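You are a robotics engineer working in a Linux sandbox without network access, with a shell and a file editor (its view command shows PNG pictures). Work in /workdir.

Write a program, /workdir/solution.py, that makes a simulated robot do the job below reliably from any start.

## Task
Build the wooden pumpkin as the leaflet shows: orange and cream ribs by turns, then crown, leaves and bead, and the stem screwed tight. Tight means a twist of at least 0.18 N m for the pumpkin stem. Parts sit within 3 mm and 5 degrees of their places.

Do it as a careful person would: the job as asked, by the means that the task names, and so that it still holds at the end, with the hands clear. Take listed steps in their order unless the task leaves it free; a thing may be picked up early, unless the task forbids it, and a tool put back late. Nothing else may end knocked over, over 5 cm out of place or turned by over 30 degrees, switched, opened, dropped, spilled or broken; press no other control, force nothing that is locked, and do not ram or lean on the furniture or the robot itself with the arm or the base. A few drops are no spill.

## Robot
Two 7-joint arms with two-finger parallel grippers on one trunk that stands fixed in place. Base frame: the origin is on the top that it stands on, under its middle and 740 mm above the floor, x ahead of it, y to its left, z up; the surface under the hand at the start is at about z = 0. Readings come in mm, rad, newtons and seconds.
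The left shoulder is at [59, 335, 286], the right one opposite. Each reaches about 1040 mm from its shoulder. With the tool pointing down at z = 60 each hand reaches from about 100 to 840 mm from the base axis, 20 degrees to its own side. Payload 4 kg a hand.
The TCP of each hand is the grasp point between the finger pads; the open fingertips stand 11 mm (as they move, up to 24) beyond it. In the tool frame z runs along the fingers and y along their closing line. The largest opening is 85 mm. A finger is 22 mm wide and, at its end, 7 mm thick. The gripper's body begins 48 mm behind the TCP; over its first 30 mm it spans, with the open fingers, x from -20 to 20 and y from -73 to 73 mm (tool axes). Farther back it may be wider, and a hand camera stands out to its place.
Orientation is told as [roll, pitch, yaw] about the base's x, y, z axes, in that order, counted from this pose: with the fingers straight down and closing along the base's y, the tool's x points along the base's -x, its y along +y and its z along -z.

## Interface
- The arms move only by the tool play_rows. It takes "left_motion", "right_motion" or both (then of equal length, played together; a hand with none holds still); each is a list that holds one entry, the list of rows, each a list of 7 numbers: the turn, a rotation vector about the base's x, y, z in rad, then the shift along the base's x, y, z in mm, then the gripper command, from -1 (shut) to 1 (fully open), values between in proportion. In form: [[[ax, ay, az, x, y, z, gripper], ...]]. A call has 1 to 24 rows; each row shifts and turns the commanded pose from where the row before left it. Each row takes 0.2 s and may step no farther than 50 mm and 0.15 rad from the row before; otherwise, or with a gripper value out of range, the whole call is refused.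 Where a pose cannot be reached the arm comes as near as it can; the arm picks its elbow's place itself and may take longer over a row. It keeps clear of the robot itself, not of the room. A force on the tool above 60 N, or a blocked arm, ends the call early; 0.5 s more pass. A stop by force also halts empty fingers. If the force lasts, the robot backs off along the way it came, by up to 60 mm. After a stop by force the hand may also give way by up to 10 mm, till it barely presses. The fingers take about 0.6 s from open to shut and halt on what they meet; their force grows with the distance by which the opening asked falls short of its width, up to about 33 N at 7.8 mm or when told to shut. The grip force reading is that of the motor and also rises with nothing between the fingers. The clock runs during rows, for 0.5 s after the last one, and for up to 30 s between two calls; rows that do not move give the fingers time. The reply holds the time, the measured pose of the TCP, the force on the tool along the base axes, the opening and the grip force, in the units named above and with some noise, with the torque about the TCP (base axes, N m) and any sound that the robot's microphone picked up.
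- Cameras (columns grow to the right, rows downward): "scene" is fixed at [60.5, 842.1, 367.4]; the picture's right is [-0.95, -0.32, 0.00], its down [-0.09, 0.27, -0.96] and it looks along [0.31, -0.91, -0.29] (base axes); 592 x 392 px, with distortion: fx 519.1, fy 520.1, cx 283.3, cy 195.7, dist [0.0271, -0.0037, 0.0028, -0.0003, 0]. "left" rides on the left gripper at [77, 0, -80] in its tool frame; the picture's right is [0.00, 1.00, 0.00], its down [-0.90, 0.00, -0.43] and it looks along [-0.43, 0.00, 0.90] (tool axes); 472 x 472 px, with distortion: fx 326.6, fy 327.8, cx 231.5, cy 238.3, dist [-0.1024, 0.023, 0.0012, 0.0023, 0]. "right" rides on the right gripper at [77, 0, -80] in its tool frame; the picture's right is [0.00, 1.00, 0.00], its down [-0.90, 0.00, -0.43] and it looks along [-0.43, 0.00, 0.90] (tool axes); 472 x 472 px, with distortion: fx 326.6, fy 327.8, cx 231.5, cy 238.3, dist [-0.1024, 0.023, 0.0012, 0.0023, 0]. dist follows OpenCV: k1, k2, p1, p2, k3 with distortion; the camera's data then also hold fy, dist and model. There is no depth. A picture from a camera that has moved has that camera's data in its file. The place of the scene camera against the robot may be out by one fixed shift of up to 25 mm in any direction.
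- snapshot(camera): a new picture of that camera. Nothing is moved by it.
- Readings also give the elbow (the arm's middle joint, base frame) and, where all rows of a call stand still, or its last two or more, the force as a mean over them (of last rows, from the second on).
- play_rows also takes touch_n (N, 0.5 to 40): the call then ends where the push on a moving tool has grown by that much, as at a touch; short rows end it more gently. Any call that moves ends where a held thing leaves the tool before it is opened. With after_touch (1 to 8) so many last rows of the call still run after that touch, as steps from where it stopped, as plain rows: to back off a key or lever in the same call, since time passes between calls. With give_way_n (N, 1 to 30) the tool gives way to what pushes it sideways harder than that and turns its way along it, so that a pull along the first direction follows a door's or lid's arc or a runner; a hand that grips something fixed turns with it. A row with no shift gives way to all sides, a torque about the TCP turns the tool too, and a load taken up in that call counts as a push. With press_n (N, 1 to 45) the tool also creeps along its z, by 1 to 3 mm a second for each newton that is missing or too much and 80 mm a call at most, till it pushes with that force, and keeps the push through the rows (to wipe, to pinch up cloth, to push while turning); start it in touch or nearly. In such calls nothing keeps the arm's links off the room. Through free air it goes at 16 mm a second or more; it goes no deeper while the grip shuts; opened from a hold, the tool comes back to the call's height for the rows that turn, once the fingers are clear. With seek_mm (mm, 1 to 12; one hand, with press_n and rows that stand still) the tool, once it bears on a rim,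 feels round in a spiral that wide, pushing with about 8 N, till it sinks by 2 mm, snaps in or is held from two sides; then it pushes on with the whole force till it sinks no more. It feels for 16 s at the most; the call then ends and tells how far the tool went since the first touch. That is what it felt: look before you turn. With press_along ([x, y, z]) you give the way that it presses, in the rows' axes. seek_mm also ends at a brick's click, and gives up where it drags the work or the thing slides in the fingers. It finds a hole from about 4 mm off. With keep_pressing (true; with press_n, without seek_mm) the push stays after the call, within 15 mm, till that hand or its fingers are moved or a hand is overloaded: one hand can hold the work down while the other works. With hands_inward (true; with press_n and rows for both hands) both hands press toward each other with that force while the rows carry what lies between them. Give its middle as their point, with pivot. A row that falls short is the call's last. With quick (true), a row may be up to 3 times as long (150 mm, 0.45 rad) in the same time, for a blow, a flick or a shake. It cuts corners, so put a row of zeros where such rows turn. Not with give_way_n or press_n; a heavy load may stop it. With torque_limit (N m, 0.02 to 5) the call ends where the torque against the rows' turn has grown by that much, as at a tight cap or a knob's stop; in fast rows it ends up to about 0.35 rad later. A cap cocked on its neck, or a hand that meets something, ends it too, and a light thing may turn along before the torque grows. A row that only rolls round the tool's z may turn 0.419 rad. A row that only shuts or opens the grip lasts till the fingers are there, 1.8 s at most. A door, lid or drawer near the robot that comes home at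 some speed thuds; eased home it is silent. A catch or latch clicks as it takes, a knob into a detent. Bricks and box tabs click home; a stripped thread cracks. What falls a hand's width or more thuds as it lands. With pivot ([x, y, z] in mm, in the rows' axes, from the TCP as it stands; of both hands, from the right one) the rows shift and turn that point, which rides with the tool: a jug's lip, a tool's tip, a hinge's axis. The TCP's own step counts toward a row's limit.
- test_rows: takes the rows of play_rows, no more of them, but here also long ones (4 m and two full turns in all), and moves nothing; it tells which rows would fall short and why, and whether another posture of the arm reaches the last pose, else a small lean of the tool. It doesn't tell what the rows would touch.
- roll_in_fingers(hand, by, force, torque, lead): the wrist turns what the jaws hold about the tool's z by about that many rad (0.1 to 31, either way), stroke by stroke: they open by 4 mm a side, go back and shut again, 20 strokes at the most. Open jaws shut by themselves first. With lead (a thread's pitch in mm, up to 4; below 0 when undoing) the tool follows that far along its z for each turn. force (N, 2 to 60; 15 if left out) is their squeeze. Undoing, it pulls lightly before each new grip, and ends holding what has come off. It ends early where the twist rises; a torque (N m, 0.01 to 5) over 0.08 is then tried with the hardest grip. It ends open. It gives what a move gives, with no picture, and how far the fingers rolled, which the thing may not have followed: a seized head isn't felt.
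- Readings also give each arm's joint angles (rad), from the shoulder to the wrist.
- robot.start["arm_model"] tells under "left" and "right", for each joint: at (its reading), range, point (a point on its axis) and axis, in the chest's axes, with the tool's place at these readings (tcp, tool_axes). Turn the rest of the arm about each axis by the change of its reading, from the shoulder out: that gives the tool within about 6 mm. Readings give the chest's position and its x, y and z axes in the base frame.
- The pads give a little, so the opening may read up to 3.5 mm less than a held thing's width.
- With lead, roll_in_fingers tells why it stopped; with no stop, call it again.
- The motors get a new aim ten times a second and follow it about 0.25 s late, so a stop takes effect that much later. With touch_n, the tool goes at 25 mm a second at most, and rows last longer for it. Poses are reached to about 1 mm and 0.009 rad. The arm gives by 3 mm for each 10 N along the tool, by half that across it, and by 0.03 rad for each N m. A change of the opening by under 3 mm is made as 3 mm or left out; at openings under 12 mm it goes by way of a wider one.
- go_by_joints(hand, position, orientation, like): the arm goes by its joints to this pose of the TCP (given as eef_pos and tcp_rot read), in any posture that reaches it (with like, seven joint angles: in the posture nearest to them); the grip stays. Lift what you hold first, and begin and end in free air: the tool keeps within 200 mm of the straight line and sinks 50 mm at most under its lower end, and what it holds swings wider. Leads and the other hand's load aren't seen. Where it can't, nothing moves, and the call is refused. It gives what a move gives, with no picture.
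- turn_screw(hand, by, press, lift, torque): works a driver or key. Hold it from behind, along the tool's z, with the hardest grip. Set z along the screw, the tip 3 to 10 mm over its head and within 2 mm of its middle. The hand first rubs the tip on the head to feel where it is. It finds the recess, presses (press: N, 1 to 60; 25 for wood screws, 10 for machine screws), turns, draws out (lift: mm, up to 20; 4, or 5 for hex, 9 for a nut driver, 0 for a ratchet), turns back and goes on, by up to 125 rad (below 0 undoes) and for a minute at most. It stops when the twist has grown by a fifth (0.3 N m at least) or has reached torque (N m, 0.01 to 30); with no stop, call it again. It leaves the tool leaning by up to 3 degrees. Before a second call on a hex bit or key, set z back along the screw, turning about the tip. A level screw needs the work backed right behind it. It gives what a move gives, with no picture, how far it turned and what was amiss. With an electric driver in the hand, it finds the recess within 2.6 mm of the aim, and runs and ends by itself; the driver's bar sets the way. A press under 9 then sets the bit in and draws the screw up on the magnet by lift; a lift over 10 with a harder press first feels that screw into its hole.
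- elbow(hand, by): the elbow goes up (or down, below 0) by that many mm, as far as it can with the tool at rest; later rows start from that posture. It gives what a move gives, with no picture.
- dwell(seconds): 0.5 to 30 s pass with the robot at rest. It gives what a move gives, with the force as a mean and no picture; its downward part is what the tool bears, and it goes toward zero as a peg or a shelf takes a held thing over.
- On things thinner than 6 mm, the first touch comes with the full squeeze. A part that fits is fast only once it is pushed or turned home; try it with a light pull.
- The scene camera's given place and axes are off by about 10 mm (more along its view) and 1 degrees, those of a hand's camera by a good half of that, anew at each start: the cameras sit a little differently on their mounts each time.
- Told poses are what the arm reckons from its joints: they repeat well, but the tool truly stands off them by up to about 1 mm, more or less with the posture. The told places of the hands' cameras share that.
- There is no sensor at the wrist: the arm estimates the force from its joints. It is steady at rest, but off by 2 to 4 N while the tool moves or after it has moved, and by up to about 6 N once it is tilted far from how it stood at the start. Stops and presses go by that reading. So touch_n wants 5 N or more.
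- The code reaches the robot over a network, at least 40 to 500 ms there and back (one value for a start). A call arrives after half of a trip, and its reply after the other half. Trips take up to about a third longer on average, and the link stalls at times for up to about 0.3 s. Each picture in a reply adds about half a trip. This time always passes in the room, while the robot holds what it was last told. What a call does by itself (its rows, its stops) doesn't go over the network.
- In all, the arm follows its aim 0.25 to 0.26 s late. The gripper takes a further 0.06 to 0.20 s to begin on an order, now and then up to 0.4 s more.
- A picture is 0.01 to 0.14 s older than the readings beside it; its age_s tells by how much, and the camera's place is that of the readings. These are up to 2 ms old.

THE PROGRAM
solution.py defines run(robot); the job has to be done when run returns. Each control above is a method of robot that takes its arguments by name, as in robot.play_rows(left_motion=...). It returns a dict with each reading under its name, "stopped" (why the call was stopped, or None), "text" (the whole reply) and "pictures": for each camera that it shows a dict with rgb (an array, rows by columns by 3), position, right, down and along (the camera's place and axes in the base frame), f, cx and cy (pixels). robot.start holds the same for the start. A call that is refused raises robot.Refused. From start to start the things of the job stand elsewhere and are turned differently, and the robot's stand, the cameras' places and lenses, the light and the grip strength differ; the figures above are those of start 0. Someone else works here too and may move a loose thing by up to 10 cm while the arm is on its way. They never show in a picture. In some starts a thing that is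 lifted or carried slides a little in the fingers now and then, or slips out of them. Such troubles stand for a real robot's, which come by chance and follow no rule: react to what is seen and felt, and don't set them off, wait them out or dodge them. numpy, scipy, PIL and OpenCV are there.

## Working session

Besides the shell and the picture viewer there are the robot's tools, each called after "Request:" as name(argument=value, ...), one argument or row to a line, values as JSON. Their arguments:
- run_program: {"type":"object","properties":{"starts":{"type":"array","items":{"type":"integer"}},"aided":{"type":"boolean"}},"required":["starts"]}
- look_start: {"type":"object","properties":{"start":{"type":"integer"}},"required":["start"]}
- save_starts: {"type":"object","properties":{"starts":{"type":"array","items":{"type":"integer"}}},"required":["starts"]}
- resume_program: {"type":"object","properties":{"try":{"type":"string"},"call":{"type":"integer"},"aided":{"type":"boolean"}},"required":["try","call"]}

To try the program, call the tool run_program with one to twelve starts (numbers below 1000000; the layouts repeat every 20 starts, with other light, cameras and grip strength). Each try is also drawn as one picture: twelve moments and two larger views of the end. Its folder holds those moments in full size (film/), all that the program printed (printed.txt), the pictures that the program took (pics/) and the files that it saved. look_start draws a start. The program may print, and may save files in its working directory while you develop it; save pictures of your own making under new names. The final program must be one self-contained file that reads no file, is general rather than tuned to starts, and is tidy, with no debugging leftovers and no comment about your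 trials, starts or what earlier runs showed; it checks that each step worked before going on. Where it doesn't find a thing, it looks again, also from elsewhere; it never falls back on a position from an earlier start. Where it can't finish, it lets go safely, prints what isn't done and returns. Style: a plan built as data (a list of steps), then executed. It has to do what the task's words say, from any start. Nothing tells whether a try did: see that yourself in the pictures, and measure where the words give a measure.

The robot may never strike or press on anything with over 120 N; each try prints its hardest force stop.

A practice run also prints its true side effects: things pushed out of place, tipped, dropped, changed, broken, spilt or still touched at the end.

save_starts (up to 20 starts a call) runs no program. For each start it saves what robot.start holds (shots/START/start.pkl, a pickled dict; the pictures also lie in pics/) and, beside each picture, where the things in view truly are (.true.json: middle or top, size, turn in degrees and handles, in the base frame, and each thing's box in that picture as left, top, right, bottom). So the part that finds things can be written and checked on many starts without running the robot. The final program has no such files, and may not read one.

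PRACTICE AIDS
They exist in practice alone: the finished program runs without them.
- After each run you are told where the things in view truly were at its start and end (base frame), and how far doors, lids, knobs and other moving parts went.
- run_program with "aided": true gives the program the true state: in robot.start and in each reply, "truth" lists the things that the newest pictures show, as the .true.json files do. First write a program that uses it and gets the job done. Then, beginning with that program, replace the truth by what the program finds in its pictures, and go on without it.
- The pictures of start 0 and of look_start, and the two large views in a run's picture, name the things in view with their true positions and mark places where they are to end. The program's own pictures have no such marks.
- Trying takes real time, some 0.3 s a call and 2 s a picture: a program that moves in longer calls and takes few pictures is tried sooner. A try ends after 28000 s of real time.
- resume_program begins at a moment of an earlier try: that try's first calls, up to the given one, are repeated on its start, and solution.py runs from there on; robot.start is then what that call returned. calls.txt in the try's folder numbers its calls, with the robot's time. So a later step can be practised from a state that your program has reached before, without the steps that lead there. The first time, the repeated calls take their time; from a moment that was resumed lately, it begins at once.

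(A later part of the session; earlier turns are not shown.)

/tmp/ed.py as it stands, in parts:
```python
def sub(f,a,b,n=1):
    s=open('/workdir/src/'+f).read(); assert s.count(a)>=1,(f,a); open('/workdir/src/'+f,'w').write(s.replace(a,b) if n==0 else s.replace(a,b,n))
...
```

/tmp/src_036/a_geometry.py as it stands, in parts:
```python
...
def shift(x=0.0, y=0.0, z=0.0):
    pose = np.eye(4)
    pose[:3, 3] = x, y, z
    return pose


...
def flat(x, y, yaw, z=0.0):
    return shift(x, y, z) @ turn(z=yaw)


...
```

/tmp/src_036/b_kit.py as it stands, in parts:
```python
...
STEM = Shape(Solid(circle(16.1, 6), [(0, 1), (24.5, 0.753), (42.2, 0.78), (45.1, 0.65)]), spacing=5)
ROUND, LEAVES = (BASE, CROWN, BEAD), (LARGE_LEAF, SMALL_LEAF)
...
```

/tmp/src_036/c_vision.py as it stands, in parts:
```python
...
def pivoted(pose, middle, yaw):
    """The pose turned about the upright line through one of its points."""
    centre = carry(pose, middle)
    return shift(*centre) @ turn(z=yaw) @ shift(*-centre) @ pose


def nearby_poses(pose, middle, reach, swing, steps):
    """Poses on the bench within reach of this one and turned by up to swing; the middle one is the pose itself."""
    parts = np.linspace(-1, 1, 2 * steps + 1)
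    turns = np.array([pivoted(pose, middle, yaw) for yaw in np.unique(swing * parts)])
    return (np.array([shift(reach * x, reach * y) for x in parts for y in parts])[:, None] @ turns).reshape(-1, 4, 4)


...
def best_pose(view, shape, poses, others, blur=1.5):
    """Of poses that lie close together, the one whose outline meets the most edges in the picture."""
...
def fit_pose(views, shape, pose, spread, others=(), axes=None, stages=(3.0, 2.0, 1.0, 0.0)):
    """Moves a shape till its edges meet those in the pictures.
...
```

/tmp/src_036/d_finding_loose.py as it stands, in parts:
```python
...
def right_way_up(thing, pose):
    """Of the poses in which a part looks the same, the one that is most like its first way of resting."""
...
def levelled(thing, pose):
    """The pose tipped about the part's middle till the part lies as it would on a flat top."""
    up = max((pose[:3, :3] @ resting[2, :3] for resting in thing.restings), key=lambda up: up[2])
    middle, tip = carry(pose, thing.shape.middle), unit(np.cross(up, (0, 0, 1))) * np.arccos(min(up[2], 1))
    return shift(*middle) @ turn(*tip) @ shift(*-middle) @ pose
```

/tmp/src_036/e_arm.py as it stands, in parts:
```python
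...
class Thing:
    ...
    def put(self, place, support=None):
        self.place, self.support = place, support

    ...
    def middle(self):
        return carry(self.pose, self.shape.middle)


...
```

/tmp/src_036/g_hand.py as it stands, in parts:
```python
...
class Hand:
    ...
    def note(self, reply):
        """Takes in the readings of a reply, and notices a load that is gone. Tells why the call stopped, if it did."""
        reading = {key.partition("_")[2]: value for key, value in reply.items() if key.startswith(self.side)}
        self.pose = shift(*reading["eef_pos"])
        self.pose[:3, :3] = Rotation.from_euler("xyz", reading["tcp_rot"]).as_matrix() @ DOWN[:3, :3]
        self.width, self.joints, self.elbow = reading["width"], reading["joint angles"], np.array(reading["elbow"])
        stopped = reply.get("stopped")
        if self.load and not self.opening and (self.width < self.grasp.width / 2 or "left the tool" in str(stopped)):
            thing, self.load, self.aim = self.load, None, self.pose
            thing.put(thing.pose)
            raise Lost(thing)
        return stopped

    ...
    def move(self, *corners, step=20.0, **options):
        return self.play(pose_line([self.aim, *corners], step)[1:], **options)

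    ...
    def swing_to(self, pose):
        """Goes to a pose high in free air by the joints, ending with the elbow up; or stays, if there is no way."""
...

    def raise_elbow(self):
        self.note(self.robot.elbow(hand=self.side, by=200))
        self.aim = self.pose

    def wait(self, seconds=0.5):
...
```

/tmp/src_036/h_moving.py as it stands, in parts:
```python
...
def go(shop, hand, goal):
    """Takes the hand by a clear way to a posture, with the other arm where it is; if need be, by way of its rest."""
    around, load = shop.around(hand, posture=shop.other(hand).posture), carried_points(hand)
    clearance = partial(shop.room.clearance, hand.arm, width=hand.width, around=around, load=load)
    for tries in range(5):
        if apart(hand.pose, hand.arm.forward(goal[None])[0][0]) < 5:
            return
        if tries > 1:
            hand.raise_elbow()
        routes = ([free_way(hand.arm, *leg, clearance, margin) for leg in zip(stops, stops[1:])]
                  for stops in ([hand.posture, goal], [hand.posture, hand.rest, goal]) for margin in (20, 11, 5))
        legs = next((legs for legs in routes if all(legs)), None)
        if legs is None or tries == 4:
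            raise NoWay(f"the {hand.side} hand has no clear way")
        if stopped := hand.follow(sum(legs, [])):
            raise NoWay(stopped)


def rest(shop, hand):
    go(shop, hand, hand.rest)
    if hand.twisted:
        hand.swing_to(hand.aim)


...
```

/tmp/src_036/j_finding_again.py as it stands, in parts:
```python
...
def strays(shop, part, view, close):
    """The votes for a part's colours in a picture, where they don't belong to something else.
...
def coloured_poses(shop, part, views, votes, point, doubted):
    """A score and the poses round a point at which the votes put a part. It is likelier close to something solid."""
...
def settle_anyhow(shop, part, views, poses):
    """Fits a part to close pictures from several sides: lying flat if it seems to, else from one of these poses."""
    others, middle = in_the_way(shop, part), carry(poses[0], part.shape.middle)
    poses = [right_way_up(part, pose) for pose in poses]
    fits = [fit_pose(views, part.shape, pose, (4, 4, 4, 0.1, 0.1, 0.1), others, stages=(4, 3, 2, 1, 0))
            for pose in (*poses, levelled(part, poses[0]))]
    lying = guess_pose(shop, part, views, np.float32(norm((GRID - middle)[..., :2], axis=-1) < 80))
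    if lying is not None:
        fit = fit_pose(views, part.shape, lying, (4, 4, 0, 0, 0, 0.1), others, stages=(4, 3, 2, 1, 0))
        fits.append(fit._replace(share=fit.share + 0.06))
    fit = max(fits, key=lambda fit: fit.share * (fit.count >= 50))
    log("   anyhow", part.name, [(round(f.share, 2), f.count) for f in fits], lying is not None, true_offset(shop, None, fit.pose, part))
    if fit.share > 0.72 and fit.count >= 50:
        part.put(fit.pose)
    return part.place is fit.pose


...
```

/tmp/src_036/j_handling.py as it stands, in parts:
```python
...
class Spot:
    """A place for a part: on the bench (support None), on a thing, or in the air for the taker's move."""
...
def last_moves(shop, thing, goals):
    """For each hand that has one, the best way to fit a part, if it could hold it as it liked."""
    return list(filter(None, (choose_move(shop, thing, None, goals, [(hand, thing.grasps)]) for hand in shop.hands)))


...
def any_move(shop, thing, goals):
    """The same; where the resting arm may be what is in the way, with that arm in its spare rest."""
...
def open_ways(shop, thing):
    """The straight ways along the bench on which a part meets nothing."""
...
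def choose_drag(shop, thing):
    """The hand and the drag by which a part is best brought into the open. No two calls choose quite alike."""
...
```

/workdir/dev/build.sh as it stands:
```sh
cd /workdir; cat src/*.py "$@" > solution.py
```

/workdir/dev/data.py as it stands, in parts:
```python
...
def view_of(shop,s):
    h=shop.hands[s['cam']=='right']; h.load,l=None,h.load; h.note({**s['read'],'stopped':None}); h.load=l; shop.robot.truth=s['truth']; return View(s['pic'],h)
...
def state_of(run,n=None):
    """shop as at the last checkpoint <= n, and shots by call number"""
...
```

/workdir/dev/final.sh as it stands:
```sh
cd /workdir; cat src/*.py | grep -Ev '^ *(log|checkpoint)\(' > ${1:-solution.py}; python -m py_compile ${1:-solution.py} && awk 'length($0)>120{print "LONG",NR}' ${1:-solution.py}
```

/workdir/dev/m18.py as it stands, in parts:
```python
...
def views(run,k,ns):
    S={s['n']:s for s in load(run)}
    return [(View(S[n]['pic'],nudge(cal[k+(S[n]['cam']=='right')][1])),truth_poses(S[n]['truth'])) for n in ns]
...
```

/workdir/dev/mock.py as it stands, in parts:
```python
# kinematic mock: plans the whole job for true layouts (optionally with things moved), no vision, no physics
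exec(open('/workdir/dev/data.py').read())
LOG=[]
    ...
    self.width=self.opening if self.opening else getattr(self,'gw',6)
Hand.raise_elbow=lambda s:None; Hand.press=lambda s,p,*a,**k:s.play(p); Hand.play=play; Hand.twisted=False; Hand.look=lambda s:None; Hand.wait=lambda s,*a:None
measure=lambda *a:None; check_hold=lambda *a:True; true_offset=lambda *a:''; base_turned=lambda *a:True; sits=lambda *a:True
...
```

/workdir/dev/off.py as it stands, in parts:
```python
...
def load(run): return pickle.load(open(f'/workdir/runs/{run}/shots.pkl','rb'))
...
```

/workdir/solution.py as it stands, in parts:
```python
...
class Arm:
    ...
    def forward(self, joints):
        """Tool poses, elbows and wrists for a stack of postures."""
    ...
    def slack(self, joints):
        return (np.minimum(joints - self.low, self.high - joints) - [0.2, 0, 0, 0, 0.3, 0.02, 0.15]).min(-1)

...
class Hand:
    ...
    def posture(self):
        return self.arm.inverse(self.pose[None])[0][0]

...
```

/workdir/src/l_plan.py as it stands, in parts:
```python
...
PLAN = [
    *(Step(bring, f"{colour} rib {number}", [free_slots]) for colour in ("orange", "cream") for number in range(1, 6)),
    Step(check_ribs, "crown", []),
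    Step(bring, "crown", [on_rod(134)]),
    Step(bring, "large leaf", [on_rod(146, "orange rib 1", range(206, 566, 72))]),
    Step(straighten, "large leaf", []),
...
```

```bash
cd /workdir; export OMP_NUM_THREADS=1; grep -n "NOTE DROP small leaf" -A34 runs/036_start284/log.txt | cut -c1-200; cat dev/pics.py | head -20; cat src/d_finding_loose.py
```

```text
349:NOTE DROP small leaf [ 255.06 -170.84  201.04] call 764
350-   [765] SOUND ['heard: thud']
351-MISHAP Lost('the small leaf is not where it was') call 766
352-checkpoint 766 mishap t 1807.2
353-   MOVED small leaf (758, array([ 191., -358.,    4.,   79.])) 772 [ 208. -239.   18.   52.]
354-   search part small leaf 0.64 [ 210.53 -236.43   35.17] 0 call 775
355-   search part small leaf 0.77 [ 210.23 -236.63   20.19] 1 call 778
356-   search part small leaf 0.79 [ 209.6  -237.38   17.87] 2 call 781
357-   guess small leaf 0.0 [ 226.7 -232.     4. ] 0
358-   anyhow small leaf [(0.52, 68), (0.45, 44), (0.44, 45), (0.39, 47), (0.34, 71)] False TRUE [-2.92 -2.47  1.17] tilt 0 (mine 81.1) yaw 52.0 (mine -136.9)
359-   search part small leaf 0.52 [ 209.6  -238.93   16.36] 3 call 785
360-   guess small leaf 0.0 [ 206.43 -238.4     4.  ] -160
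361-   anyhow small leaf [(0.37, 59), (0.33, 73), (0.43, 75), (0.3, 47), (0.36, 115)] False TRUE [-4.7  -3.76 -2.63] tilt 0 (mine 71.7) yaw 52.0 (mine -113.1)
362-   search part small leaf 0.41 [ 219.99 -257.64   77.61] 4 call 788
363-   guess small leaf 0.0 [ 240.2  -241.35    4.  ] -30
364-   anyhow small leaf [(0.14, 16), (0.14, 17), (0.35, 24), (0.36, 32), (0.07, 13)] False TRUE [-14.2   19.13 -65.52] tilt 0 (mine 39.6) yaw 52.0 (mine 149.0)
365-   search part small leaf 0.41 [ 257.2  -290.73   19.9 ] 5 call 792
366-   guess small leaf 0.0 [ 234.43 -238.4     4.  ] -160
367-   anyhow small leaf [(0.0, 0), (0.0, 0), (0.0, 0), (0.0, 0), (0.62, 13)] False TRUE [-49.2   51.73  -1.9 ] tilt 0 (mine 65.0) yaw 52.0 (mine -164.2)
368-   search part small leaf 0.32 [ 209.54 -237.67   15.46] 6 call 797
369-   guess small leaf 0.04 [ 221.37 -282.72    4.  ] 6
370-   anyhow small leaf [(0.46, 58), (0.59, 78), (0.55, 61), (0.4, 70), (0.42, 86)] False TRUE [-1.44 -4.4  -0.73] tilt 0 (mine 41.0) yaw 52.0 (mine 67.0)
371-   search part small leaf 0.26 [ 261.21 -287.29   26.46] 7 call 800
372-   guess small leaf 0.03 [ 221.37 -282.72    4.  ] 6
373-   anyhow small leaf [(0.58, 28), (0.48, 29), (0.33, 15), (0.44, 34), (0.42, 39)] False TRUE [-54.39  45.44  -8.19] tilt 0 (mine 65.3) yaw 52.0 (mine -162.7)
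374-   search part small leaf 0.27 [ 210.65 -261.43   76.81] 8 call 803
375-   guess small leaf 0.03 [ 221.37 -282.72    4.  ] 6
376-   anyhow small leaf [(0.03, 2), (0.35, 22), (0.38, 22), (0.33, 19), (0.08, 9)] False TRUE [ -2.66  24.38 -61.32] tilt 0 (mine 44.2) yaw 52.0 (mine 45.0)
377-   search part small leaf 0.25 [ 211.97 -234.8    15.19] 9 call 806
378-   guess small leaf 0.0 [ 181.57 -238.4     4.  ] -20
379-   anyhow small leaf [(0.36, 75), (0.43, 111), (0.34, 75), (0.4, 85), (0.5, 153)] False TRUE [-1.44 -1.79  2.38] tilt 0 (mine 4.8) yaw 52.0 (mine 58.4)
380-   search part small leaf 0.21 [ 324.86 -282.69   33.41] 2 call 809
381-   guess small leaf 0.03 [ 326.12 -282.72    4.  ] 179
382-   anyhow small leaf [(0.09, 5), (0.09, 5), (0.16, 14), (0.12, 7), (0.19, 16)] False TRUE [-117.3    42.67  -16.27] tilt 0 (mine 65.2) yaw 52.0 (mine -66.5)
383-   search part small leaf 0.18 [228.  84.   0.] 0 call 812
# python dev/pics.py RUN out cols scale n1 n2 ... : the program's pictures by call number
import sys,pickle,cv2,numpy as np
run,out,cols,sc=sys.argv[1],sys.argv[2],int(sys.argv[3]),float(sys.argv[4])
S={s['n']:s for s in pickle.load(open(f'/workdir/runs/{run}/shots.pkl','rb'))}
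ns=[]
for a in sys.argv[5:]:
    if '-' in a: lo,hi=map(int,a.split('-')); ns+=[n for n in S if lo<=n<=hi]
    else: ns.append(min(S,key=lambda n:abs(n-int(a))))
ims=[]
for n in ns:
    im=cv2.resize(np.uint8(S[n]['pic']['rgb'])[...,::-1],None,fx=sc,fy=sc,interpolation=cv2.INTER_CUBIC); cv2.putText(im,f"{n} {S[n]['cam']}",(4,16),0,.55,(0,255,255),2); ims.append(im)
while len(ims)%cols: ims.append(ims[0]*0)
cv2.imwrite(out,np.vstack([np.hstack(ims[i:i+cols]) for i in range(0,len(ims),cols)])); print(ns)


# ------------------------------------------------------------------ finding a part that lies anyhow

SPACE = np.stack(np.mgrid[-200:201:CELL, -200:201:CELL, -1:200:CELL], -1)


def stray_votes(view, colours, others):
    """For each pixel 1 for these colours, -1 for the bench top. Others (colours, shape, pose) account for theirs."""
    own, bench = likeness(view, colours), likeness(view, ["bench"])
    for shown, shape, pose in [*others, (COLOURS, *view.fingers)]:
        there = covered(view, [(shape, pose)])
        if there.any():
            own, bench = np.maximum(own - there * likeness(view, shown), 0), bench * ~there
    return cv2.GaussianBlur(np.float32(own - bench), (0, 0), 1.0)


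def filled(views, votes, points):
    """How far the pictures agree that the part is at each of these points, up to 1."""
    table = points.reshape(len(points), -1, 3)
    total, weight = np.zeros(table.shape[:-1]), 0.6
    for view, image in zip(views, votes):
        pixels = view.pixels(table)
        nearness = view.shows(pixels) * np.minimum(330 / norm(table - view.pose[:3, 3], axis=-1), 1.2) ** 2
        vote = view.sample(image, pixels)
        total, weight = total + nearness * np.minimum(vote, 2 * vote), weight + nearness
    return (total / weight).reshape(points.shape[:-1])


def loose_poses(field, corner, shape):
    """A score and the few poses, found by chance and climbing, at which a shape best fills a field over SPACE."""
    chance = np.random.default_rng(0)
    inner = chance.uniform(shape.low, shape.high, (3000, 3))
    inner = inner[shape.distance(np.eye(4), inner) < -1][:60] - shape.middle
    size = norm(inner, axis=1).max()
    seeds = corner + CELL * np.argwhere(field >= 0.5 * field.max() - 0.01)
    turns = Rotation.random(30000, random_state=chance)
    middles = chance.choice(seeds, len(turns)) - turns.apply(chance.choice(inner, len(turns)))

    def scores(turns, middles, image):
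        cells = (inner @ turns.as_matrix().transpose(0, 2, 1) + middles[:, None] - corner) / CELL
        return map_coordinates(image, cells.T, order=1, cval=-1).mean(0)

    for reach, count in ((6, 400), (4, 200), (3, 100), (2, 60), (1, 60)):
        image = gaussian_filter(np.maximum(field, -0.5 / reach), (reach - 1) / CELL)
        best = np.argsort(-scores(turns, middles, image))[:count]
        turns, middles = turns[best], middles[best]
        for _ in range(8):
            parents = np.repeat(np.arange(count), 12)
            steps = chance.normal(size=(len(parents), 6)) * reach * np.tile(np.linspace(0, 1, 12), count)[:, None]
            turns, middles = Rotation.from_rotvec(steps[:, 3:] / size) * turns[parents], middles[parents] + steps[:, :3]
            found = scores(turns, middles, image).reshape(count, 12)
            best = 12 * np.arange(count) + found.argmax(1)
            turns, middles = turns[best], middles[best]
    poses = []
    for k in np.argsort(-found.max(1)):
        pose = shift(*middles[k]) @ turn(*turns[k].as_rotvec()) @ shift(*-shape.middle)
        if len(poses) < 4 and all(shape.distance(other, carry(pose, shape.points)).max() > 5 for other in poses):
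            poses.append(pose)
    return found.max(), poses


def right_way_up(thing, pose):
    """Of the poses in which a part looks the same, the one that is most like its first way of resting."""
    if thing.shape is RIB:
        return pose
    turned_over = shift(z=thing.shape.high[2]) @ turn(x=np.pi)
    alike = [turn(z=k * FLATS) for k in range(6)] if thing.shape is STEM else [np.eye(4), turned_over]
    return max((pose @ change for change in alike), key=lambda variant: variant[2, :3] @ thing.restings[0][2, :3])


def levelled(thing, pose):
    """The pose tipped about the part's middle till the part lies as it would on a flat top."""
    up = max((pose[:3, :3] @ resting[2, :3] for resting in thing.restings), key=lambda up: up[2])
    middle, tip = carry(pose, thing.shape.middle), unit(np.cross(up, (0, 0, 1))) * np.arccos(min(up[2], 1))
    return shift(*middle) @ turn(*tip) @ shift(*-middle) @ pose
```

```bash
cd /workdir; export OMP_NUM_THREADS=1; grep -n "def nearby_poses" -A14 src/*.py | cut -d- -f3- ; grep -n "def best_pose" -A22 src/c_vision.py; sed -n 20,30p dev/data.py | cut -c1-250; cat dev/state.py | cut -c1-200; python dev/pics.py 036_start284 /tmp/p.png 4 1 772 778 781 785
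```

```text
src/c_vision.py:88:def nearby_poses(pose, middle, reach, swing, steps):
    """Poses on the bench within reach of this one and turned by up to swing; the middle one is the pose itself."""
    parts = np.linspace(-1, 1, 2 * steps + 1)
    turns = np.array([pivoted(pose, middle, yaw) for yaw in np.unique(swing * parts)])
    return (np.array([shift(reach * x, reach * y) for x in parts for y in parts])[:, None] @ turns).reshape(-1, 4, 4)


def steps_across(view, image, poses, points, outward):
    """For each pose and each point on the outline, the image's value just outside less that just inside."""
    pixels = view.pixels(carry(poses, points))
    return view.sample(image, pixels + outward) - view.sample(image, pixels - outward)


def best_pose(view, shape, poses, others, blur=1.5):
    """Of poses that lie close together, the one whose outline meets the most edges in the picture."""
101:def best_pose(view, shape, poses, others, blur=1.5):
102-    """Of poses that lie close together, the one whose outline meets the most edges in the picture."""
103-    point, normal, rim = visible_edges(view, shape, poses[len(poses) // 2], others)
104-    if len(point) < 12:
105-        return poses[len(poses) // 2]
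106-    some, image = slice(None, None, max(1, len(point) // 300)), view.blurred(blur)
107-    strengths = (edge_strength(steps_across(view, image, batch, point[some], blur * normal[some]), rim[some])
108-                 for batch in np.array_split(poses, 1 + len(poses) // 200))
109-    return poses[np.concatenate([(strength / (strength + 10)).sum(1) for strength in strengths]).argmax()]
110-
111-
112-Matches = namedtuple("Matches", "point pixel normal weight reach tried")
113-
114-
115-def match_edges(view, shape, pose, others, within):
116-    """For each visible edge point, the picture's nearest strong edge within so many mm (or two pixels) across it."""
117-    point, normal, rim = visible_edges(view, shape, pose, others)
118-    if not len(point):
119-        return Matches(point, normal, normal, np.zeros(0), np.zeros(0), 0)
120-    placed = carry(pose, point)
121-    pixels = view.pixels(placed)
122-    reach = np.clip(within * view.focal[0] / norm(placed - view.pose[:3, 3], axis=1), 2, 14)[:, None]
123-    offsets = np.arange(-reach.max() - 1.5, reach.max() + 1.51, 0.25)
    by={**shop.things, **{h.side: h for h in shop.hands}, None: None}
    for h in shop.hands: h.note({**C[-1][3]})
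    for nm,(p,s) in st['things'].items(): shop.things[nm].put(A(p),by[s])
    for h,t in zip(shop.hands,st['tints']):
        a,h.opening,m,h.calibrated,r,c,l,g=st['hands'][h.side]; h.grasp=g and Grasp(A(g[0]),*g[1:]); h.aim,h.mounting,h.rest,h.camera,h.load,h.tint=A(a),A(m),A(r),A(c),by[l],A(t)
    for nm,v in st['seats'].items(): shop.things[nm].seat=v and Spot(A(v[0]),by[v[1]])
    shop.room.bench=A(st['bench']); shop.room.wall=A(st['wall']); shop.working=by[st['working']]; choose_rests(shop)
    return shop,{s['n']:s for s in S}
import pickle,sys,numpy as np
def plain(o):
    if isinstance(o,dict): return {k:plain(v) for k,v in o.items()}
    if isinstance(o,(list,tuple)): return [plain(v) for v in o]
    if isinstance(o,(np.ndarray,np.generic)): return o.tolist()
    return o
st=pickle.load(open(f'/workdir/runs/{sys.argv[1]}/states.pkl','rb'))[int(sys.argv[2])]
open('/workdir/dev/_state.py','w').write(f'\nSTATE_N={sys.argv[2]}\nSTATE={plain(st)!r}\n')
[772, 778, 781, 785]
```

View /tmp/p.png

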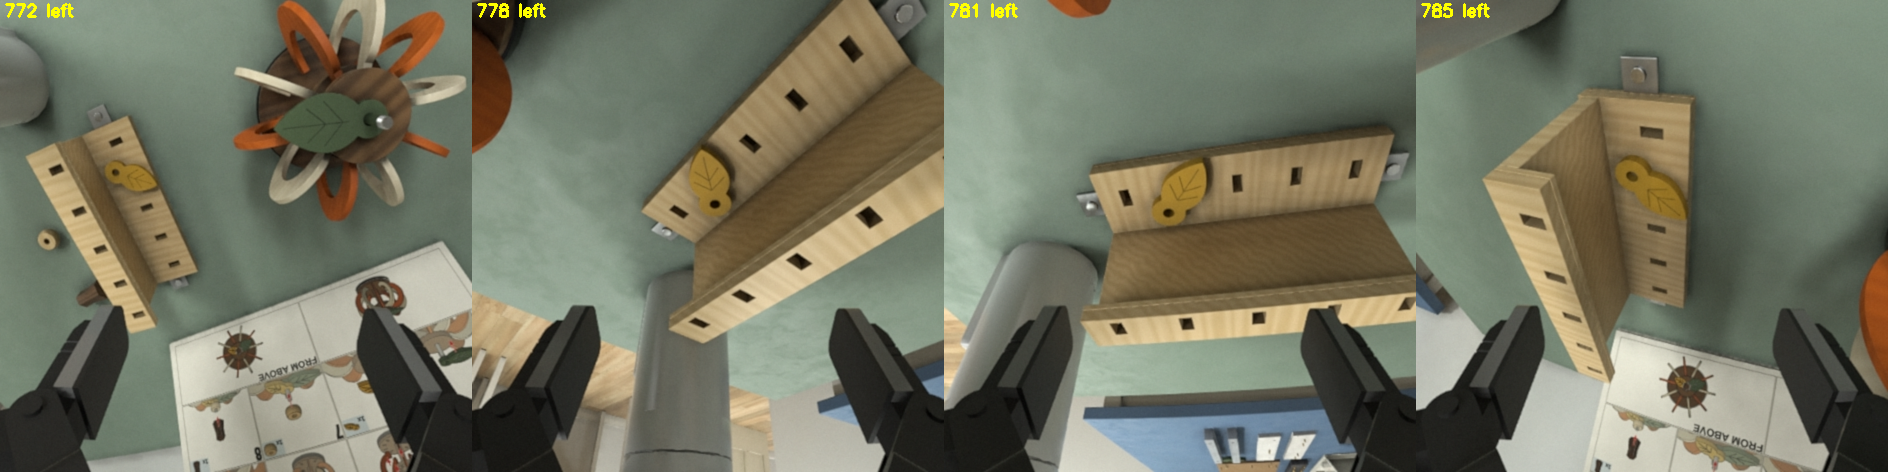

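```bash
cd /workdir; export OMP_NUM_THREADS=1; cat > /tmp/e2.py <<'EOF'
exec(open('/workdir/dev/ed.py').read())
sub('j_finding_again.py','''    poses = [right_way_up(part, pose) for pose in poses]
    fits = [fit_pose(views, part.shape, pose, (4, 4, 4, 0.1, 0.1, 0.1), others, stages=(4, 3, 2, 1, 0))
            for pose in (*poses, levelled(part, poses[0]))]
''','''    poses = [right_way_up(part, pose) for pose in poses]
    poses.append(levelled(part, poses[0]))
    if part.shape in (*LEAVES, STEM):
        turned = [pivoted(poses[-1], part.shape.middle, radians(yaw)) for yaw in range(0, 360, 30)]
        poses += [best_pose(views[-1], part.shape, nearby_poses(pose, part.shape.middle, 9, 0.26, 4), others)
                  for pose in turned]
    fits = [fit_pose(views, part.shape, pose, (4, 4, 4, 0.1, 0.1, 0.1), others, stages=(4, 3, 2, 1, 0))
            for pose in poses]
''')
sub('g_hand.py','''    def raise_elbow(self):
        self.note(self.robot.elbow(hand=self.side, by=200))
        self.aim = self.pose
''','''    def untwist(self):
        """Brings the elbow up again: with the tool at rest, else by the joints once the tool is high in free air."""
        self.note(self.robot.elbow(hand=self.side, by=200))
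        self.aim = self.pose
        if self.twisted:
            self.move(shift(z=max(430 - self.aim[2, 3], 0)) @ self.aim, touch_n=12)
        if self.twisted and self.pose[2, 3] > 350:
            self.swing_to(self.pose)
''')
sub('h_moving.py','hand.raise_elbow()','hand.untwist()')
EOF
python /tmp/e2.py; sed -i 's/Hand.raise_elbow=/Hand.untwist=/' dev/mock.py; grep -n raise_elbow src/* dev/*.py; cat > dev/t1.py <<'EOF'
exec(open('/workdir/dev/data.py').read())
shop,S=state_of('036_start284',766); part=shop.things['small leaf']
last=part.pose; part.put(flat(*part.middle[:2],0)@part.restings[0]); p0=part.pose
V={n:view_of(shop,S[n]) for n in (772,775,778,781,785,788)}
votes={n:strays(shop,part,v,n>775) for n,v in V.items()}
for k in (4,5):
    ns=list(V)[:k]; part.put(p0); t0=time.time()
    score,poses=coloured_poses(shop,part,[V[n] for n in ns],[votes[n] for n in ns],np.array([210,-237,20.]),[])
    print(score,settle_anyhow(shop,part,[V[n] for n in ns[2:]],poses),time.time()-t0)
for h in shop.hands: h.note({**S[785]['read'],'stopped':None})
goals=[Spot(p,shop.base) for p in PLAN[14].details[0](shop,part)]
m=any_move(shop,part,goals); print(m and (m.hand.side,m.cost,m.goal.support))
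EOF
timeout 200 python dev/t1.py
```

```text
dev/e7.py:16:            h.raise_elbow(); rep(h, 'elbow')
dev/e7.py:21:                h.raise_elbow()
dev/final_033.py:1141:    def raise_elbow(self):
dev/final_033.py:1230:            hand.raise_elbow()
dev/final_035.py:1141:    def raise_elbow(self):
dev/final_035.py:1238:            hand.raise_elbow()
   guess small leaf 0.0 [ 190.7 -228.     4. ] 0
   anyhow small leaf [(0.42, 48), (0.56, 74), (0.46, 46), (0.4, 53), (0.4, 87), (0.43, 92), (0.38, 81), (0.25, 49), (0.35, 68), (0.64, 132), (0.97, 213), (0.97, 213), (0.59, 122), (0.29, 60), (0.32, 61), (0.4, 82), (0.44, 97)] False TRUE [-0.15 -0.79  0.85] tilt 0 (mine 0.5) yaw 52.0 (mine 52.5)
0.7900089482747918 True 3.132744073867798
   guess small leaf 0.0 [ 171.98 -246.33    4.  ] -130
   anyhow small leaf [(0.36, 57), (0.38, 61), (0.38, 68), (0.45, 75), (0.37, 117), (0.42, 129), (0.3, 88), (0.3, 86), (0.29, 87), (0.36, 108), (0.96, 305), (0.96, 305), (0.21, 60), (0.29, 81), (0.36, 101), (0.4, 119), (0.41, 131)] False TRUE [-0.18 -0.91  0.75] tilt 0 (mine 0.2) yaw 52.0 (mine 52.6)
0.7425865665644498 True 4.563772201538086
None
```

```bash
cd /workdir; export OMP_NUM_THREADS=1; cat >> dev/t1.py <<'EOF'
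print(len(last_moves(shop,part,goals)), len(open_ways(shop,part)))
for _ in range(3):
    try: h,d=choose_drag(shop,part); print(h.side,d.kind,d.way,d.cost)
    except NoWay as e: print(e)
EOF
timeout 200 python dev/t1.py | tail -5; python dev/state.py 036_start288 256; echo 'PLAN[3:] = []' > dev/three.py; sh dev/build.sh dev/spy.py dev/_state.py dev/three.py
```

```text
None
2 41
right press [74.25 74.25  0.  ] 13.589550673897708
right push [105.   0.   0.] 13.491752495750049
right press [-90.93  52.5    0.  ] 15.181410603495904
```

Request:
resume_program(
  try="036_start288",
  call=256,
  aided=true,
)

```text
start 288: the program ran to its end; ended at 772 s after 111 calls; force stops 0; side effects: pk orange2 is still touched; picture: runs/037_start288/film.png
truly, at the start (base frame, mm): pumpkin base middle [251.0, 271.0, 92.0], turned -45.0 degrees; orange rib middle [216.0, 532.0, 69.0], turned -90.0 degrees; orange rib middle [258.0, 532.0, 69.0], turned -90.0 degrees; orange rib middle [300.0, 532.0, 69.0], turned -90.0 degrees; orange rib middle [342.0, 532.0, 69.0], turned -90.0 degrees; orange rib middle [384.0, 532.0, 69.0], turned -90.0 degrees; cream rib middle [216.0, 67.0, 69.0], turned 90.0 degrees; cream rib middle [258.0, 67.0, 69.0], turned 90.0 degrees; cream rib middle [300.0, 67.0, 69.0], turned 90.0 degrees; cream rib middle [342.0, 67.0, 69.0], turned 90.0 degrees; cream rib middle [384.0, 67.0, 69.0], turned 90.0 degrees; crown disc middle [71.0, 555.0, 6.0], turned 81.0 degrees; large leaf middle [360.0, 689.0, 4.0], turned 160.0 degrees; small leaf middle [271.0, -147.0, 4.0], turned -136.0 degrees; wooden bead middle [309.0, -73.0, 7.0], turned 87.0 degrees; pumpkin stem middle [475.0, -162.0, 12.0], turned -108.0 degrees
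truly, at the end (base frame, mm): pumpkin base middle [251.0, 271.0, 92.0], turned -45.0 degrees; orange rib middle [291.0, 231.0, 79.0], turned -45.0 degrees; orange rib middle [302.0, 296.0, 79.0], turned 24.0 degrees; orange rib middle [271.0, 7.0, 368.0], turned -19.0 degrees; orange rib middle [342.0, 532.0, 69.0], turned -90.0 degrees; orange rib middle [384.0, 532.0, 69.0], turned -90.0 degrees; cream rib middle [216.0, 67.0, 69.0], turned 90.0 degrees; cream rib middle [258.0, 67.0, 69.0], turned 90.0 degrees; cream rib middle [300.0, 67.0, 69.0], turned 90.0 degrees; cream rib middle [342.0, 67.0, 69.0], turned 90.0 degrees; cream rib middle [384.0, 67.0, 69.0], turned 90.0 degrees; crown disc middle [71.0, 555.0, 6.0], turned 81.0 degrees; large leaf middle [360.0, 689.0, 4.0], turned 160.0 degrees; wooden bead middle [309.0, -73.0, 7.0], turned 87.0 degrees
Stopped: the right hand has no clear way.
Not done: bring orange rib 3
```

```bash
cd /workdir; cp dev/final_035.py solution.py; export OMP_NUM_THREADS=1; python - <<'EOF'
import pickle,numpy as np
np.set_printoptions(precision=2,suppress=True,linewidth=200)
C=pickle.load(open('/workdir/runs/037_start288/calls.pkl','rb'))
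for n,name,k,r in C[:22]: print(n,name,list(k)[:1],len(list(k.values())[0][0]) if name=='play_rows' else '',np.array(r['right_eef_pos']),np.array(r['right_tcp_rot']),np.array(r['right_joint angles']),np.array(r['right_elbow']),r.get('stopped'))
EOF
cat > dev/t2.py <<'EOF'
exec(open('/workdir/dev/data.py').read())
shop,S=state_of('036_start288',256); h=shop.hands[1]; print(h.arm.low,h.arm.high,h.arm.signs)
print(h.posture, h.arm.forward(h.posture[None])[1:], h.elbow, h.twisted)
C=pickle.load(open('/workdir/runs/037_start288/calls.pkl','rb'))
for c in C[:14]:
    h.note({**c[3],'stopped':None}); print(c[0],h.posture,h.arm.slack(h.posture).round(2), *h.arm.forward(h.posture[None])[1:], h.elbow, h.twisted)
EOF
python dev/t2.py; sed -n 257,280p runs/037_start288/calls.txt | tr '\n' ';'
```

```text
258 play_rows ['left_motion'] 19 [272.1 -45.7 367.7] [ 0.96 -0.01 -0.39] [-0.79 -0.57 -0.57  2.38 -1.29  1.4  -2.88] [-105.  -171.2  638.9] None
259 play_rows ['right_motion'] 20 [262.   -7.8 380.7] [ 0.88  0.23 -0.39] [-1.37 -0.84 -0.73  2.22 -1.34  2.05 -3.06] [-10.1 -23.  564.9] None
260 play_rows ['right_motion'] 18 [262.   -8.  379.6] [ 0.88  0.23 -0.39] [-1.37 -0.84 -0.73  2.23 -1.34  2.05 -3.06] [-10.9 -22.9 563.9] None
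261 elbow ['hand']  [261.9  -8.  379.6] [ 0.88  0.23 -0.39] [-1.37 -0.84 -0.73  2.22 -1.34  2.05 -3.06] [-11.2 -22.1 564.2] None
262 play_rows ['right_motion'] 3 [262.1  -8.3 383.3] [ 0.89  0.23 -0.38] [-1.37 -0.82 -0.74  2.21 -1.34  2.05 -3.06] [ -8.9 -26.  569. ] None
263 play_rows ['right_motion'] 18 [262.1  -8.3 383.2] [ 0.89  0.23 -0.38] [-1.37 -0.82 -0.74  2.21 -1.34  2.05 -3.06] [ -8.9 -26.  569. ] None
264 elbow ['hand']  [262.1  -8.3 383.2] [ 0.89  0.23 -0.38] [-1.37 -0.82 -0.74  2.21 -1.34  2.05 -3.06] [ -8.9 -26.  569. ] None
265 play_rows ['right_motion'] 3 [262.9  -9.2 385.3] [ 0.89  0.23 -0.38] [-1.37 -0.82 -0.74  2.21 -1.34  2.05 -3.06] [ -8.2 -26.9 569.8] None
266 play_rows ['right_motion'] 18 [261.9  -9.4 384.8] [ 0.89  0.24 -0.38] [-1.38 -0.81 -0.75  2.21 -1.33  2.05 -3.06] [ -7.1 -29.1 571.9] None
267 elbow ['hand']  [261.9  -9.4 384.9] [ 0.89  0.24 -0.38] [-1.38 -0.81 -0.75  2.21 -1.33  2.05 -3.06] [ -7.1 -29.1 571.9] None
268 play_rows ['right_motion'] 3 [262.5 -10.3 387.7] [ 0.89  0.24 -0.38] [-1.38 -0.81 -0.74  2.2  -1.33  2.06 -3.06] [ -6.9 -29.8 574. ] None
269 play_rows ['left_motion'] 7 [262.5 -10.3 387.6] [ 0.89  0.24 -0.38] [-1.38 -0.81 -0.74  2.2  -1.33  2.06 -3.06] [ -6.9 -29.8 574. ] None
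270 play_rows ['right_motion'] 18 [262.6 -10.3 387.7] [ 0.89  0.24 -0.38] [-1.38 -0.81 -0.75  2.2  -1.33  2.06 -3.06] [ -6.9 -29.8 574. ] None
271 play_rows ['right_motion'] 18 [262.7 -10.  386.7] [ 0.89  0.25 -0.37] [-1.38 -0.8  -0.76  2.2  -1.33  2.06 -3.06] [ -4.  -32.1 575.9] None
272 elbow ['hand']  [262.6  -9.9 386.5] [ 0.89  0.25 -0.37] [-1.38 -0.8  -0.76  2.2  -1.33  2.05 -3.06] [ -5.  -32.1 576.1] None
273 play_rows ['right_motion'] 3 [262.1 -11.2 389.7] [ 0.89  0.25 -0.37] [-1.38 -0.8  -0.75  2.19 -1.33  2.06 -3.06] [ -4.8 -34.  577.1] None
274 play_rows ['right_motion'] 18 [262.4 -11.4 388.6] [ 0.89  0.25 -0.37] [-1.38 -0.8  -0.76  2.2  -1.33  2.06 -3.06] [ -5.  -33.  577.1] None
275 elbow ['hand']  [262.3 -11.4 388.6] [ 0.89  0.25 -0.37] [-1.38 -0.8  -0.76  2.2  -1.33  2.06 -3.06] [ -5.  -33.  577.1] None
276 play_rows ['right_motion'] 3 [262.3 -11.3 391.6] [ 0.89  0.25 -0.36] [-1.38 -0.79 -0.76  2.18 -1.32  2.06 -3.06] [ -3.9 -35.  579.2] None
277 play_rows ['right_motion'] 18 [262.1 -11.3 390.4] [ 0.89  0.26 -0.36] [-1.38 -0.78 -0.77  2.19 -1.33  2.06 -3.06] [ -3.1 -36.  580.9] None
278 elbow ['hand']  [262.  -11.3 390.3] [ 0.89  0.26 -0.36] [-1.38 -0.79 -0.77  2.19 -1.33  2.06 -3.06] [ -3.1 -35.9 580. ] None
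279 play_rows ['right_motion'] 2 [262.  -12.9 393.4] [ 0.89  0.26 -0.36] [-1.38 -0.78 -0.76  2.18 -1.32  2.06 -3.06] [ -3.9 -38.  582.1] None
[-3.05 -2.2  -3.05  0.3  -3.05  0.2  -3.05] [3.05 2.2  3.05 2.53 3.05 2.04 3.05] [ 1.  1. -1.  1. -1.  1. -1.]
[ 0.41 -0.39 -0.    2.39  1.13  0.68 -3.1 ] (array([[ -87.94, -395.1 ,  674.52]]), array([[ 173.84, -280.08,  543.72]])) [-105.1 -171.   639. ] True
258 [ 0.41 -0.4  -0.    2.39  1.12  0.68 -3.1 ] -0.19 [[ -88.55 -395.52  674.22]] [[ 173.34 -280.18  543.92]] [-105.  -171.2  638.9] True
259 [ 0.51 -0.29 -0.    2.24  1.    0.78 -2.73] 0.17 [[ -43.32 -387.79  689.8 ]] [[ 211.27 -245.64  572.14]] [-10.1 -23.  564.9] True
260 [ 0.51 -0.28 -0.    2.24  1.    0.78 -2.74] 0.17 [[ -43.2  -387.82  689.83]] [[ 210.92 -245.69  571.13]] [-10.9 -22.9 563.9] True
261 [ 0.51 -0.29 -0.    2.24  1.    0.78 -2.74] 0.17 [[ -43.27 -387.9   689.8 ]] [[ 210.82 -245.69  571.13]] [-11.2 -22.1 564.2] True
262 [ 0.49 -0.28 -0.    2.23  1.01  0.81 -2.75] 0.15 [[ -43.34 -385.21  690.16]] [[ 214.26 -247.84  573.35]] [ -8.9 -26.  569. ] True
263 [ 0.49 -0.28 -0.    2.23  1.01  0.8  -2.75] 0.16 [[ -43.46 -385.57  690.08]] [[ 213.9  -247.59  573.49]] [ -8.9 -26.  569. ] True
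264 [ 0.49 -0.28 -0.    2.23  1.01  0.8  -2.75] 0.16 [[ -43.46 -385.57  690.08]] [[ 213.9  -247.59  573.49]] [ -8.9 -26.  569. ] True
265 [ 0.48 -0.28 -0.    2.23  1.    0.81 -2.74] 0.16 [[ -44.49 -385.16  689.87]] [[ 214.58 -248.65  575.35]] [ -8.2 -26.9 569.8] True
266 [ 0.47 -0.28 -0.    2.23  1.01  0.83 -2.76] 0.15 [[ -43.07 -382.82  690.54]] [[ 217.14 -249.72  574.63]] [ -7.1 -29.1 571.9] True
267 [ 0.47 -0.28 -0.    2.23  1.01  0.83 -2.76] 0.15 [[ -43.11 -382.84  690.53]] [[ 217.14 -249.72  574.73]] [ -7.1 -29.1 571.9] True
268 [ 0.47 -0.28 -0.    2.22  1.    0.84 -2.75] 0.16 [[ -44.4  -382.7   690.22]] [[ 217.74 -250.62  577.53]] [ -6.9 -29.8 574. ] True
269 [ 0.47 -0.28 -0.    2.22  1.    0.84 -2.75] 0.16 [[ -44.36 -382.68  690.23]] [[ 217.74 -250.62  577.43]] [ -6.9 -29.8 574. ] True
270 [ 0.47 -0.28 -0.    2.22  1.    0.84 -2.75] 0.16 [[ -44.33 -382.63  690.25]] [[ 217.84 -250.62  577.53]] [ -6.9 -29.8 574. ] True
271 [ 0.46 -0.27 -0.    2.22  1.01  0.86 -2.76] 0.15 [[ -41.46 -379.85  691.33]] [[ 221.34 -250.98  576.46]] [ -4.  -32.1 575.9] True
257 641.6 s dwell;258 647.0 s play_rows;259 649.4 s play_rows;260 650.7 s play_rows;261 652.0 s elbow;262 653.1 s play_rows;263 654.9 s play_rows;264 656.1 s elbow;265 657.2 s play_rows;266 659.0 s play_rows;267 660.2 s elbow;268 661.4 s play_rows;269 664.1 s play_rows;270 665.5 s play_rows;271 666.9 s play_rows;272 668.1 s elbow;273 669.2 s play_rows;274 671.0 s play_rows;275 672.3 s elbow;276 673.4 s play_rows;277 675.2 s play_rows;278 676.4 s elbow;279 677.5 s play_rows;280 680.3 s play_rows;
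```

```bash
cd /workdir; export OMP_NUM_THREADS=1; cp /tmp/src_036/g_hand.py /tmp/src_036/h_moving.py src/; sed -i 's/Hand.untwist=/Hand.raise_elbow=/' dev/mock.py; cat > /tmp/e3.py <<'EOF'
exec(open('/workdir/dev/ed.py').read())
sub('g_hand.py','''        self.width, self.joints, self.elbow = reading["width"], reading["joint angles"], np.array(reading["elbow"])
''','''        self.width, self.elbow = reading["width"], np.array(reading["elbow"])
        self.joints = self.arm.signs * reading["joint angles"]
''')
sub('h_moving.py','''if need be, by way of its rest."""
''','''if need be, by way of its rest.

    An arm that keeps falling short raises its elbow, and then takes its way from its joints as they read.
    """
''')
sub('h_moving.py','for tries in range(5):','for tries in range(7):')
sub('h_moving.py','''            hand.raise_elbow()
''','''            hand.raise_elbow()
        start = hand.posture if tries < 3 else hand.joints
''')
sub('h_moving.py','for stops in ([hand.posture, goal], [hand.posture, hand.rest, goal]) for','for stops in ([start, goal], [start, hand.rest, goal]) for')
sub('h_moving.py','legs is None or tries == 4','legs is None or tries == 6')
EOF
python /tmp/e3.py; grep -n "\.joints" src/*.py; grep -n "^def go" -A22 src/h_moving.py; sh dev/build.sh dev/spy.py dev/_state.py dev/three.py
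```

```text
src/g_hand.py:28:        self.joints = self.arm.signs * reading["joint angles"]
src/g_hand.py:93:        return abs(self.joints[2]) > 1.4 or norm(self.arm.forward(self.posture[None])[1][0] - self.elbow) > 170
src/h_moving.py:90:        start = hand.posture if tries < 3 else hand.joints
78:def go(shop, hand, goal):
79-    """Takes the hand by a clear way to a posture, with the other arm where it is; if need be, by way of its rest.
80-
81-    An arm that keeps falling short raises its elbow, and then takes its way from its joints as they read.
82-    """
83-    around, load = shop.around(hand, posture=shop.other(hand).posture), carried_points(hand)
84-    clearance = partial(shop.room.clearance, hand.arm, width=hand.width, around=around, load=load)
85-    for tries in range(7):
86-        if apart(hand.pose, hand.arm.forward(goal[None])[0][0]) < 5:
87-            return
88-        if tries > 1:
89-            hand.raise_elbow()
90-        start = hand.posture if tries < 3 else hand.joints
91-        routes = ([free_way(hand.arm, *leg, clearance, margin) for leg in zip(stops, stops[1:])]
92-                  for stops in ([start, goal], [start, hand.rest, goal]) for margin in (20, 11, 5))
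93-        legs = next((legs for legs in routes if all(legs)), None)
94-        if legs is None or tries == 6:
95-            raise NoWay(f"the {hand.side} hand has no clear way")
96-        if stopped := hand.follow(sum(legs, [])):
97-            raise NoWay(stopped)
98-
99-
100-def rest(shop, hand):
```

Request:
resume_program(
  try="036_start288",
  call=256,
  aided=true,
)

```text
start 288: the program ran to its end; ended at 751 s after 33 calls; force stops 0; side effects: none; picture: runs/038_start288/film.png
truly, at the start (base frame, mm): pumpkin base middle [251.0, 271.0, 92.0], turned -45.0 degrees; orange rib middle [216.0, 532.0, 69.0], turned -90.0 degrees; orange rib middle [258.0, 532.0, 69.0], turned -90.0 degrees; orange rib middle [300.0, 532.0, 69.0], turned -90.0 degrees; orange rib middle [342.0, 532.0, 69.0], turned -90.0 degrees; orange rib middle [384.0, 532.0, 69.0], turned -90.0 degrees; cream rib middle [216.0, 67.0, 69.0], turned 90.0 degrees; cream rib middle [258.0, 67.0, 69.0], turned 90.0 degrees; cream rib middle [300.0, 67.0, 69.0], turned 90.0 degrees; cream rib middle [342.0, 67.0, 69.0], turned 90.0 degrees; cream rib middle [384.0, 67.0, 69.0], turned 90.0 degrees; crown disc middle [71.0, 555.0, 6.0], turned 81.0 degrees; large leaf middle [360.0, 689.0, 4.0], turned 160.0 degrees; small leaf middle [271.0, -147.0, 4.0], turned -136.0 degrees; wooden bead middle [309.0, -73.0, 7.0], turned 87.0 degrees; pumpkin stem middle [475.0, -162.0, 12.0], turned -108.0 degrees
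truly, at the end (base frame, mm): pumpkin base middle [251.0, 271.0, 92.0], turned -45.0 degrees; orange rib middle [291.0, 231.0, 79.0], turned -45.0 degrees; orange rib middle [302.0, 296.0, 79.0], turned 24.0 degrees; orange rib middle [225.0, 220.0, 79.0], turned -116.0 degrees; orange rib middle [342.0, 532.0, 69.0], turned -90.0 degrees; orange rib middle [384.0, 532.0, 69.0], turned -90.0 degrees; cream rib middle [216.0, 67.0, 69.0], turned 90.0 degrees; cream rib middle [258.0, 67.0, 69.0], turned 90.0 degrees; cream rib middle [300.0, 67.0, 69.0], turned 90.0 degrees; cream rib middle [342.0, 67.0, 69.0], turned 90.0 degrees; cream rib middle [384.0, 67.0, 69.0], turned 90.0 degrees; crown disc middle [71.0, 555.0, 6.0], turned 81.0 degrees; large leaf middle [360.0, 689.0, 4.0], turned 160.0 degrees; pumpkin stem middle [475.0, -162.0, 12.0], turned -108.0 degrees
```

```bash
cd /workdir; export OMP_NUM_THREADS=1; timeout 100 python dev/mock.py 0 9 | cut -c1-250; sh dev/final.sh; cp solution.py dev/final_039.py; rm -rf /tmp/src_039; cp -r src /tmp/src_039; diff dev/final_035.py solution.py
```

```text
0 ok 29 s sim 482 | o1L2.21 o2L1.37 o3L1.01 o4L0.55 o5L1.8 c1R0.91 c2R0.22 c3R0.4 c4R0.6 c5R1.43 crownL1.32 largeL2.21 smallR2.01 beadR3.94 stemR2.72>[ 419.44 -411.22   14.57] stemL10.81>[600. 350.   0.] stemL1.02
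9 ok 29 s sim 554 | o1L1.68 o2L1.56 o3L1.86 o4L8.14>hand o4R5.67 <NOTE shift base left [36.37 21.    0.  ] call 0> o5L3.51 c1L0.56 c2L0.62 c3L1.36 c4R4.77 c5L8.21 crownL1.72 largeL1.72 smallR1.92>[ 450. -150.    0.] smallL4.92 beadL1.22 stemL1.47>[ 3
1065c1065,1066
<         self.width, self.joints, self.elbow = reading["width"], reading["joint angles"], np.array(reading["elbow"])
---
>         self.width, self.elbow = reading["width"], np.array(reading["elbow"])
>         self.joints = self.arm.signs * reading["joint angles"]
1231c1232,1235
<     """Takes the hand by a clear way to a posture, with the other arm where it is; if need be, by way of its rest."""
---
>     """Takes the hand by a clear way to a posture, with the other arm where it is; if need be, by way of its rest.
> 
>     An arm that keeps falling short raises its elbow, and then takes its way from its joints as they read.
>     """
1234c1238
<     for tries in range(5):
---
>     for tries in range(7):
1238a1243
>         start = hand.posture if tries < 3 else hand.joints
1240c1245
<                   for stops in ([hand.posture, goal], [hand.posture, hand.rest, goal]) for margin in (20, 11, 5))
---
>                   for stops in ([start, goal], [start, hand.rest, goal]) for margin in (20, 11, 5))
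1242c1247
<         if legs is None or tries == 4:
---
>         if legs is None or tries == 6:
1632a1638,1642
>     poses.append(levelled(part, poses[0]))
>     if part.shape in (*LEAVES, STEM):
>         turned = [pivoted(poses[-1], part.shape.middle, radians(yaw)) for yaw in range(0, 360, 30)]
>         poses += [best_pose(views[-1], part.shape, nearby_poses(pose, part.shape.middle, 9, 0.26, 4), others)
>                   for pose in turned]
1634c1644
<             for pose in (*poses, levelled(part, poses[0]))]
---
>             for pose in poses]
2332c2342
< def persist(shop, action, patience=12):
---
> def persist(shop, action, patience=18):
```

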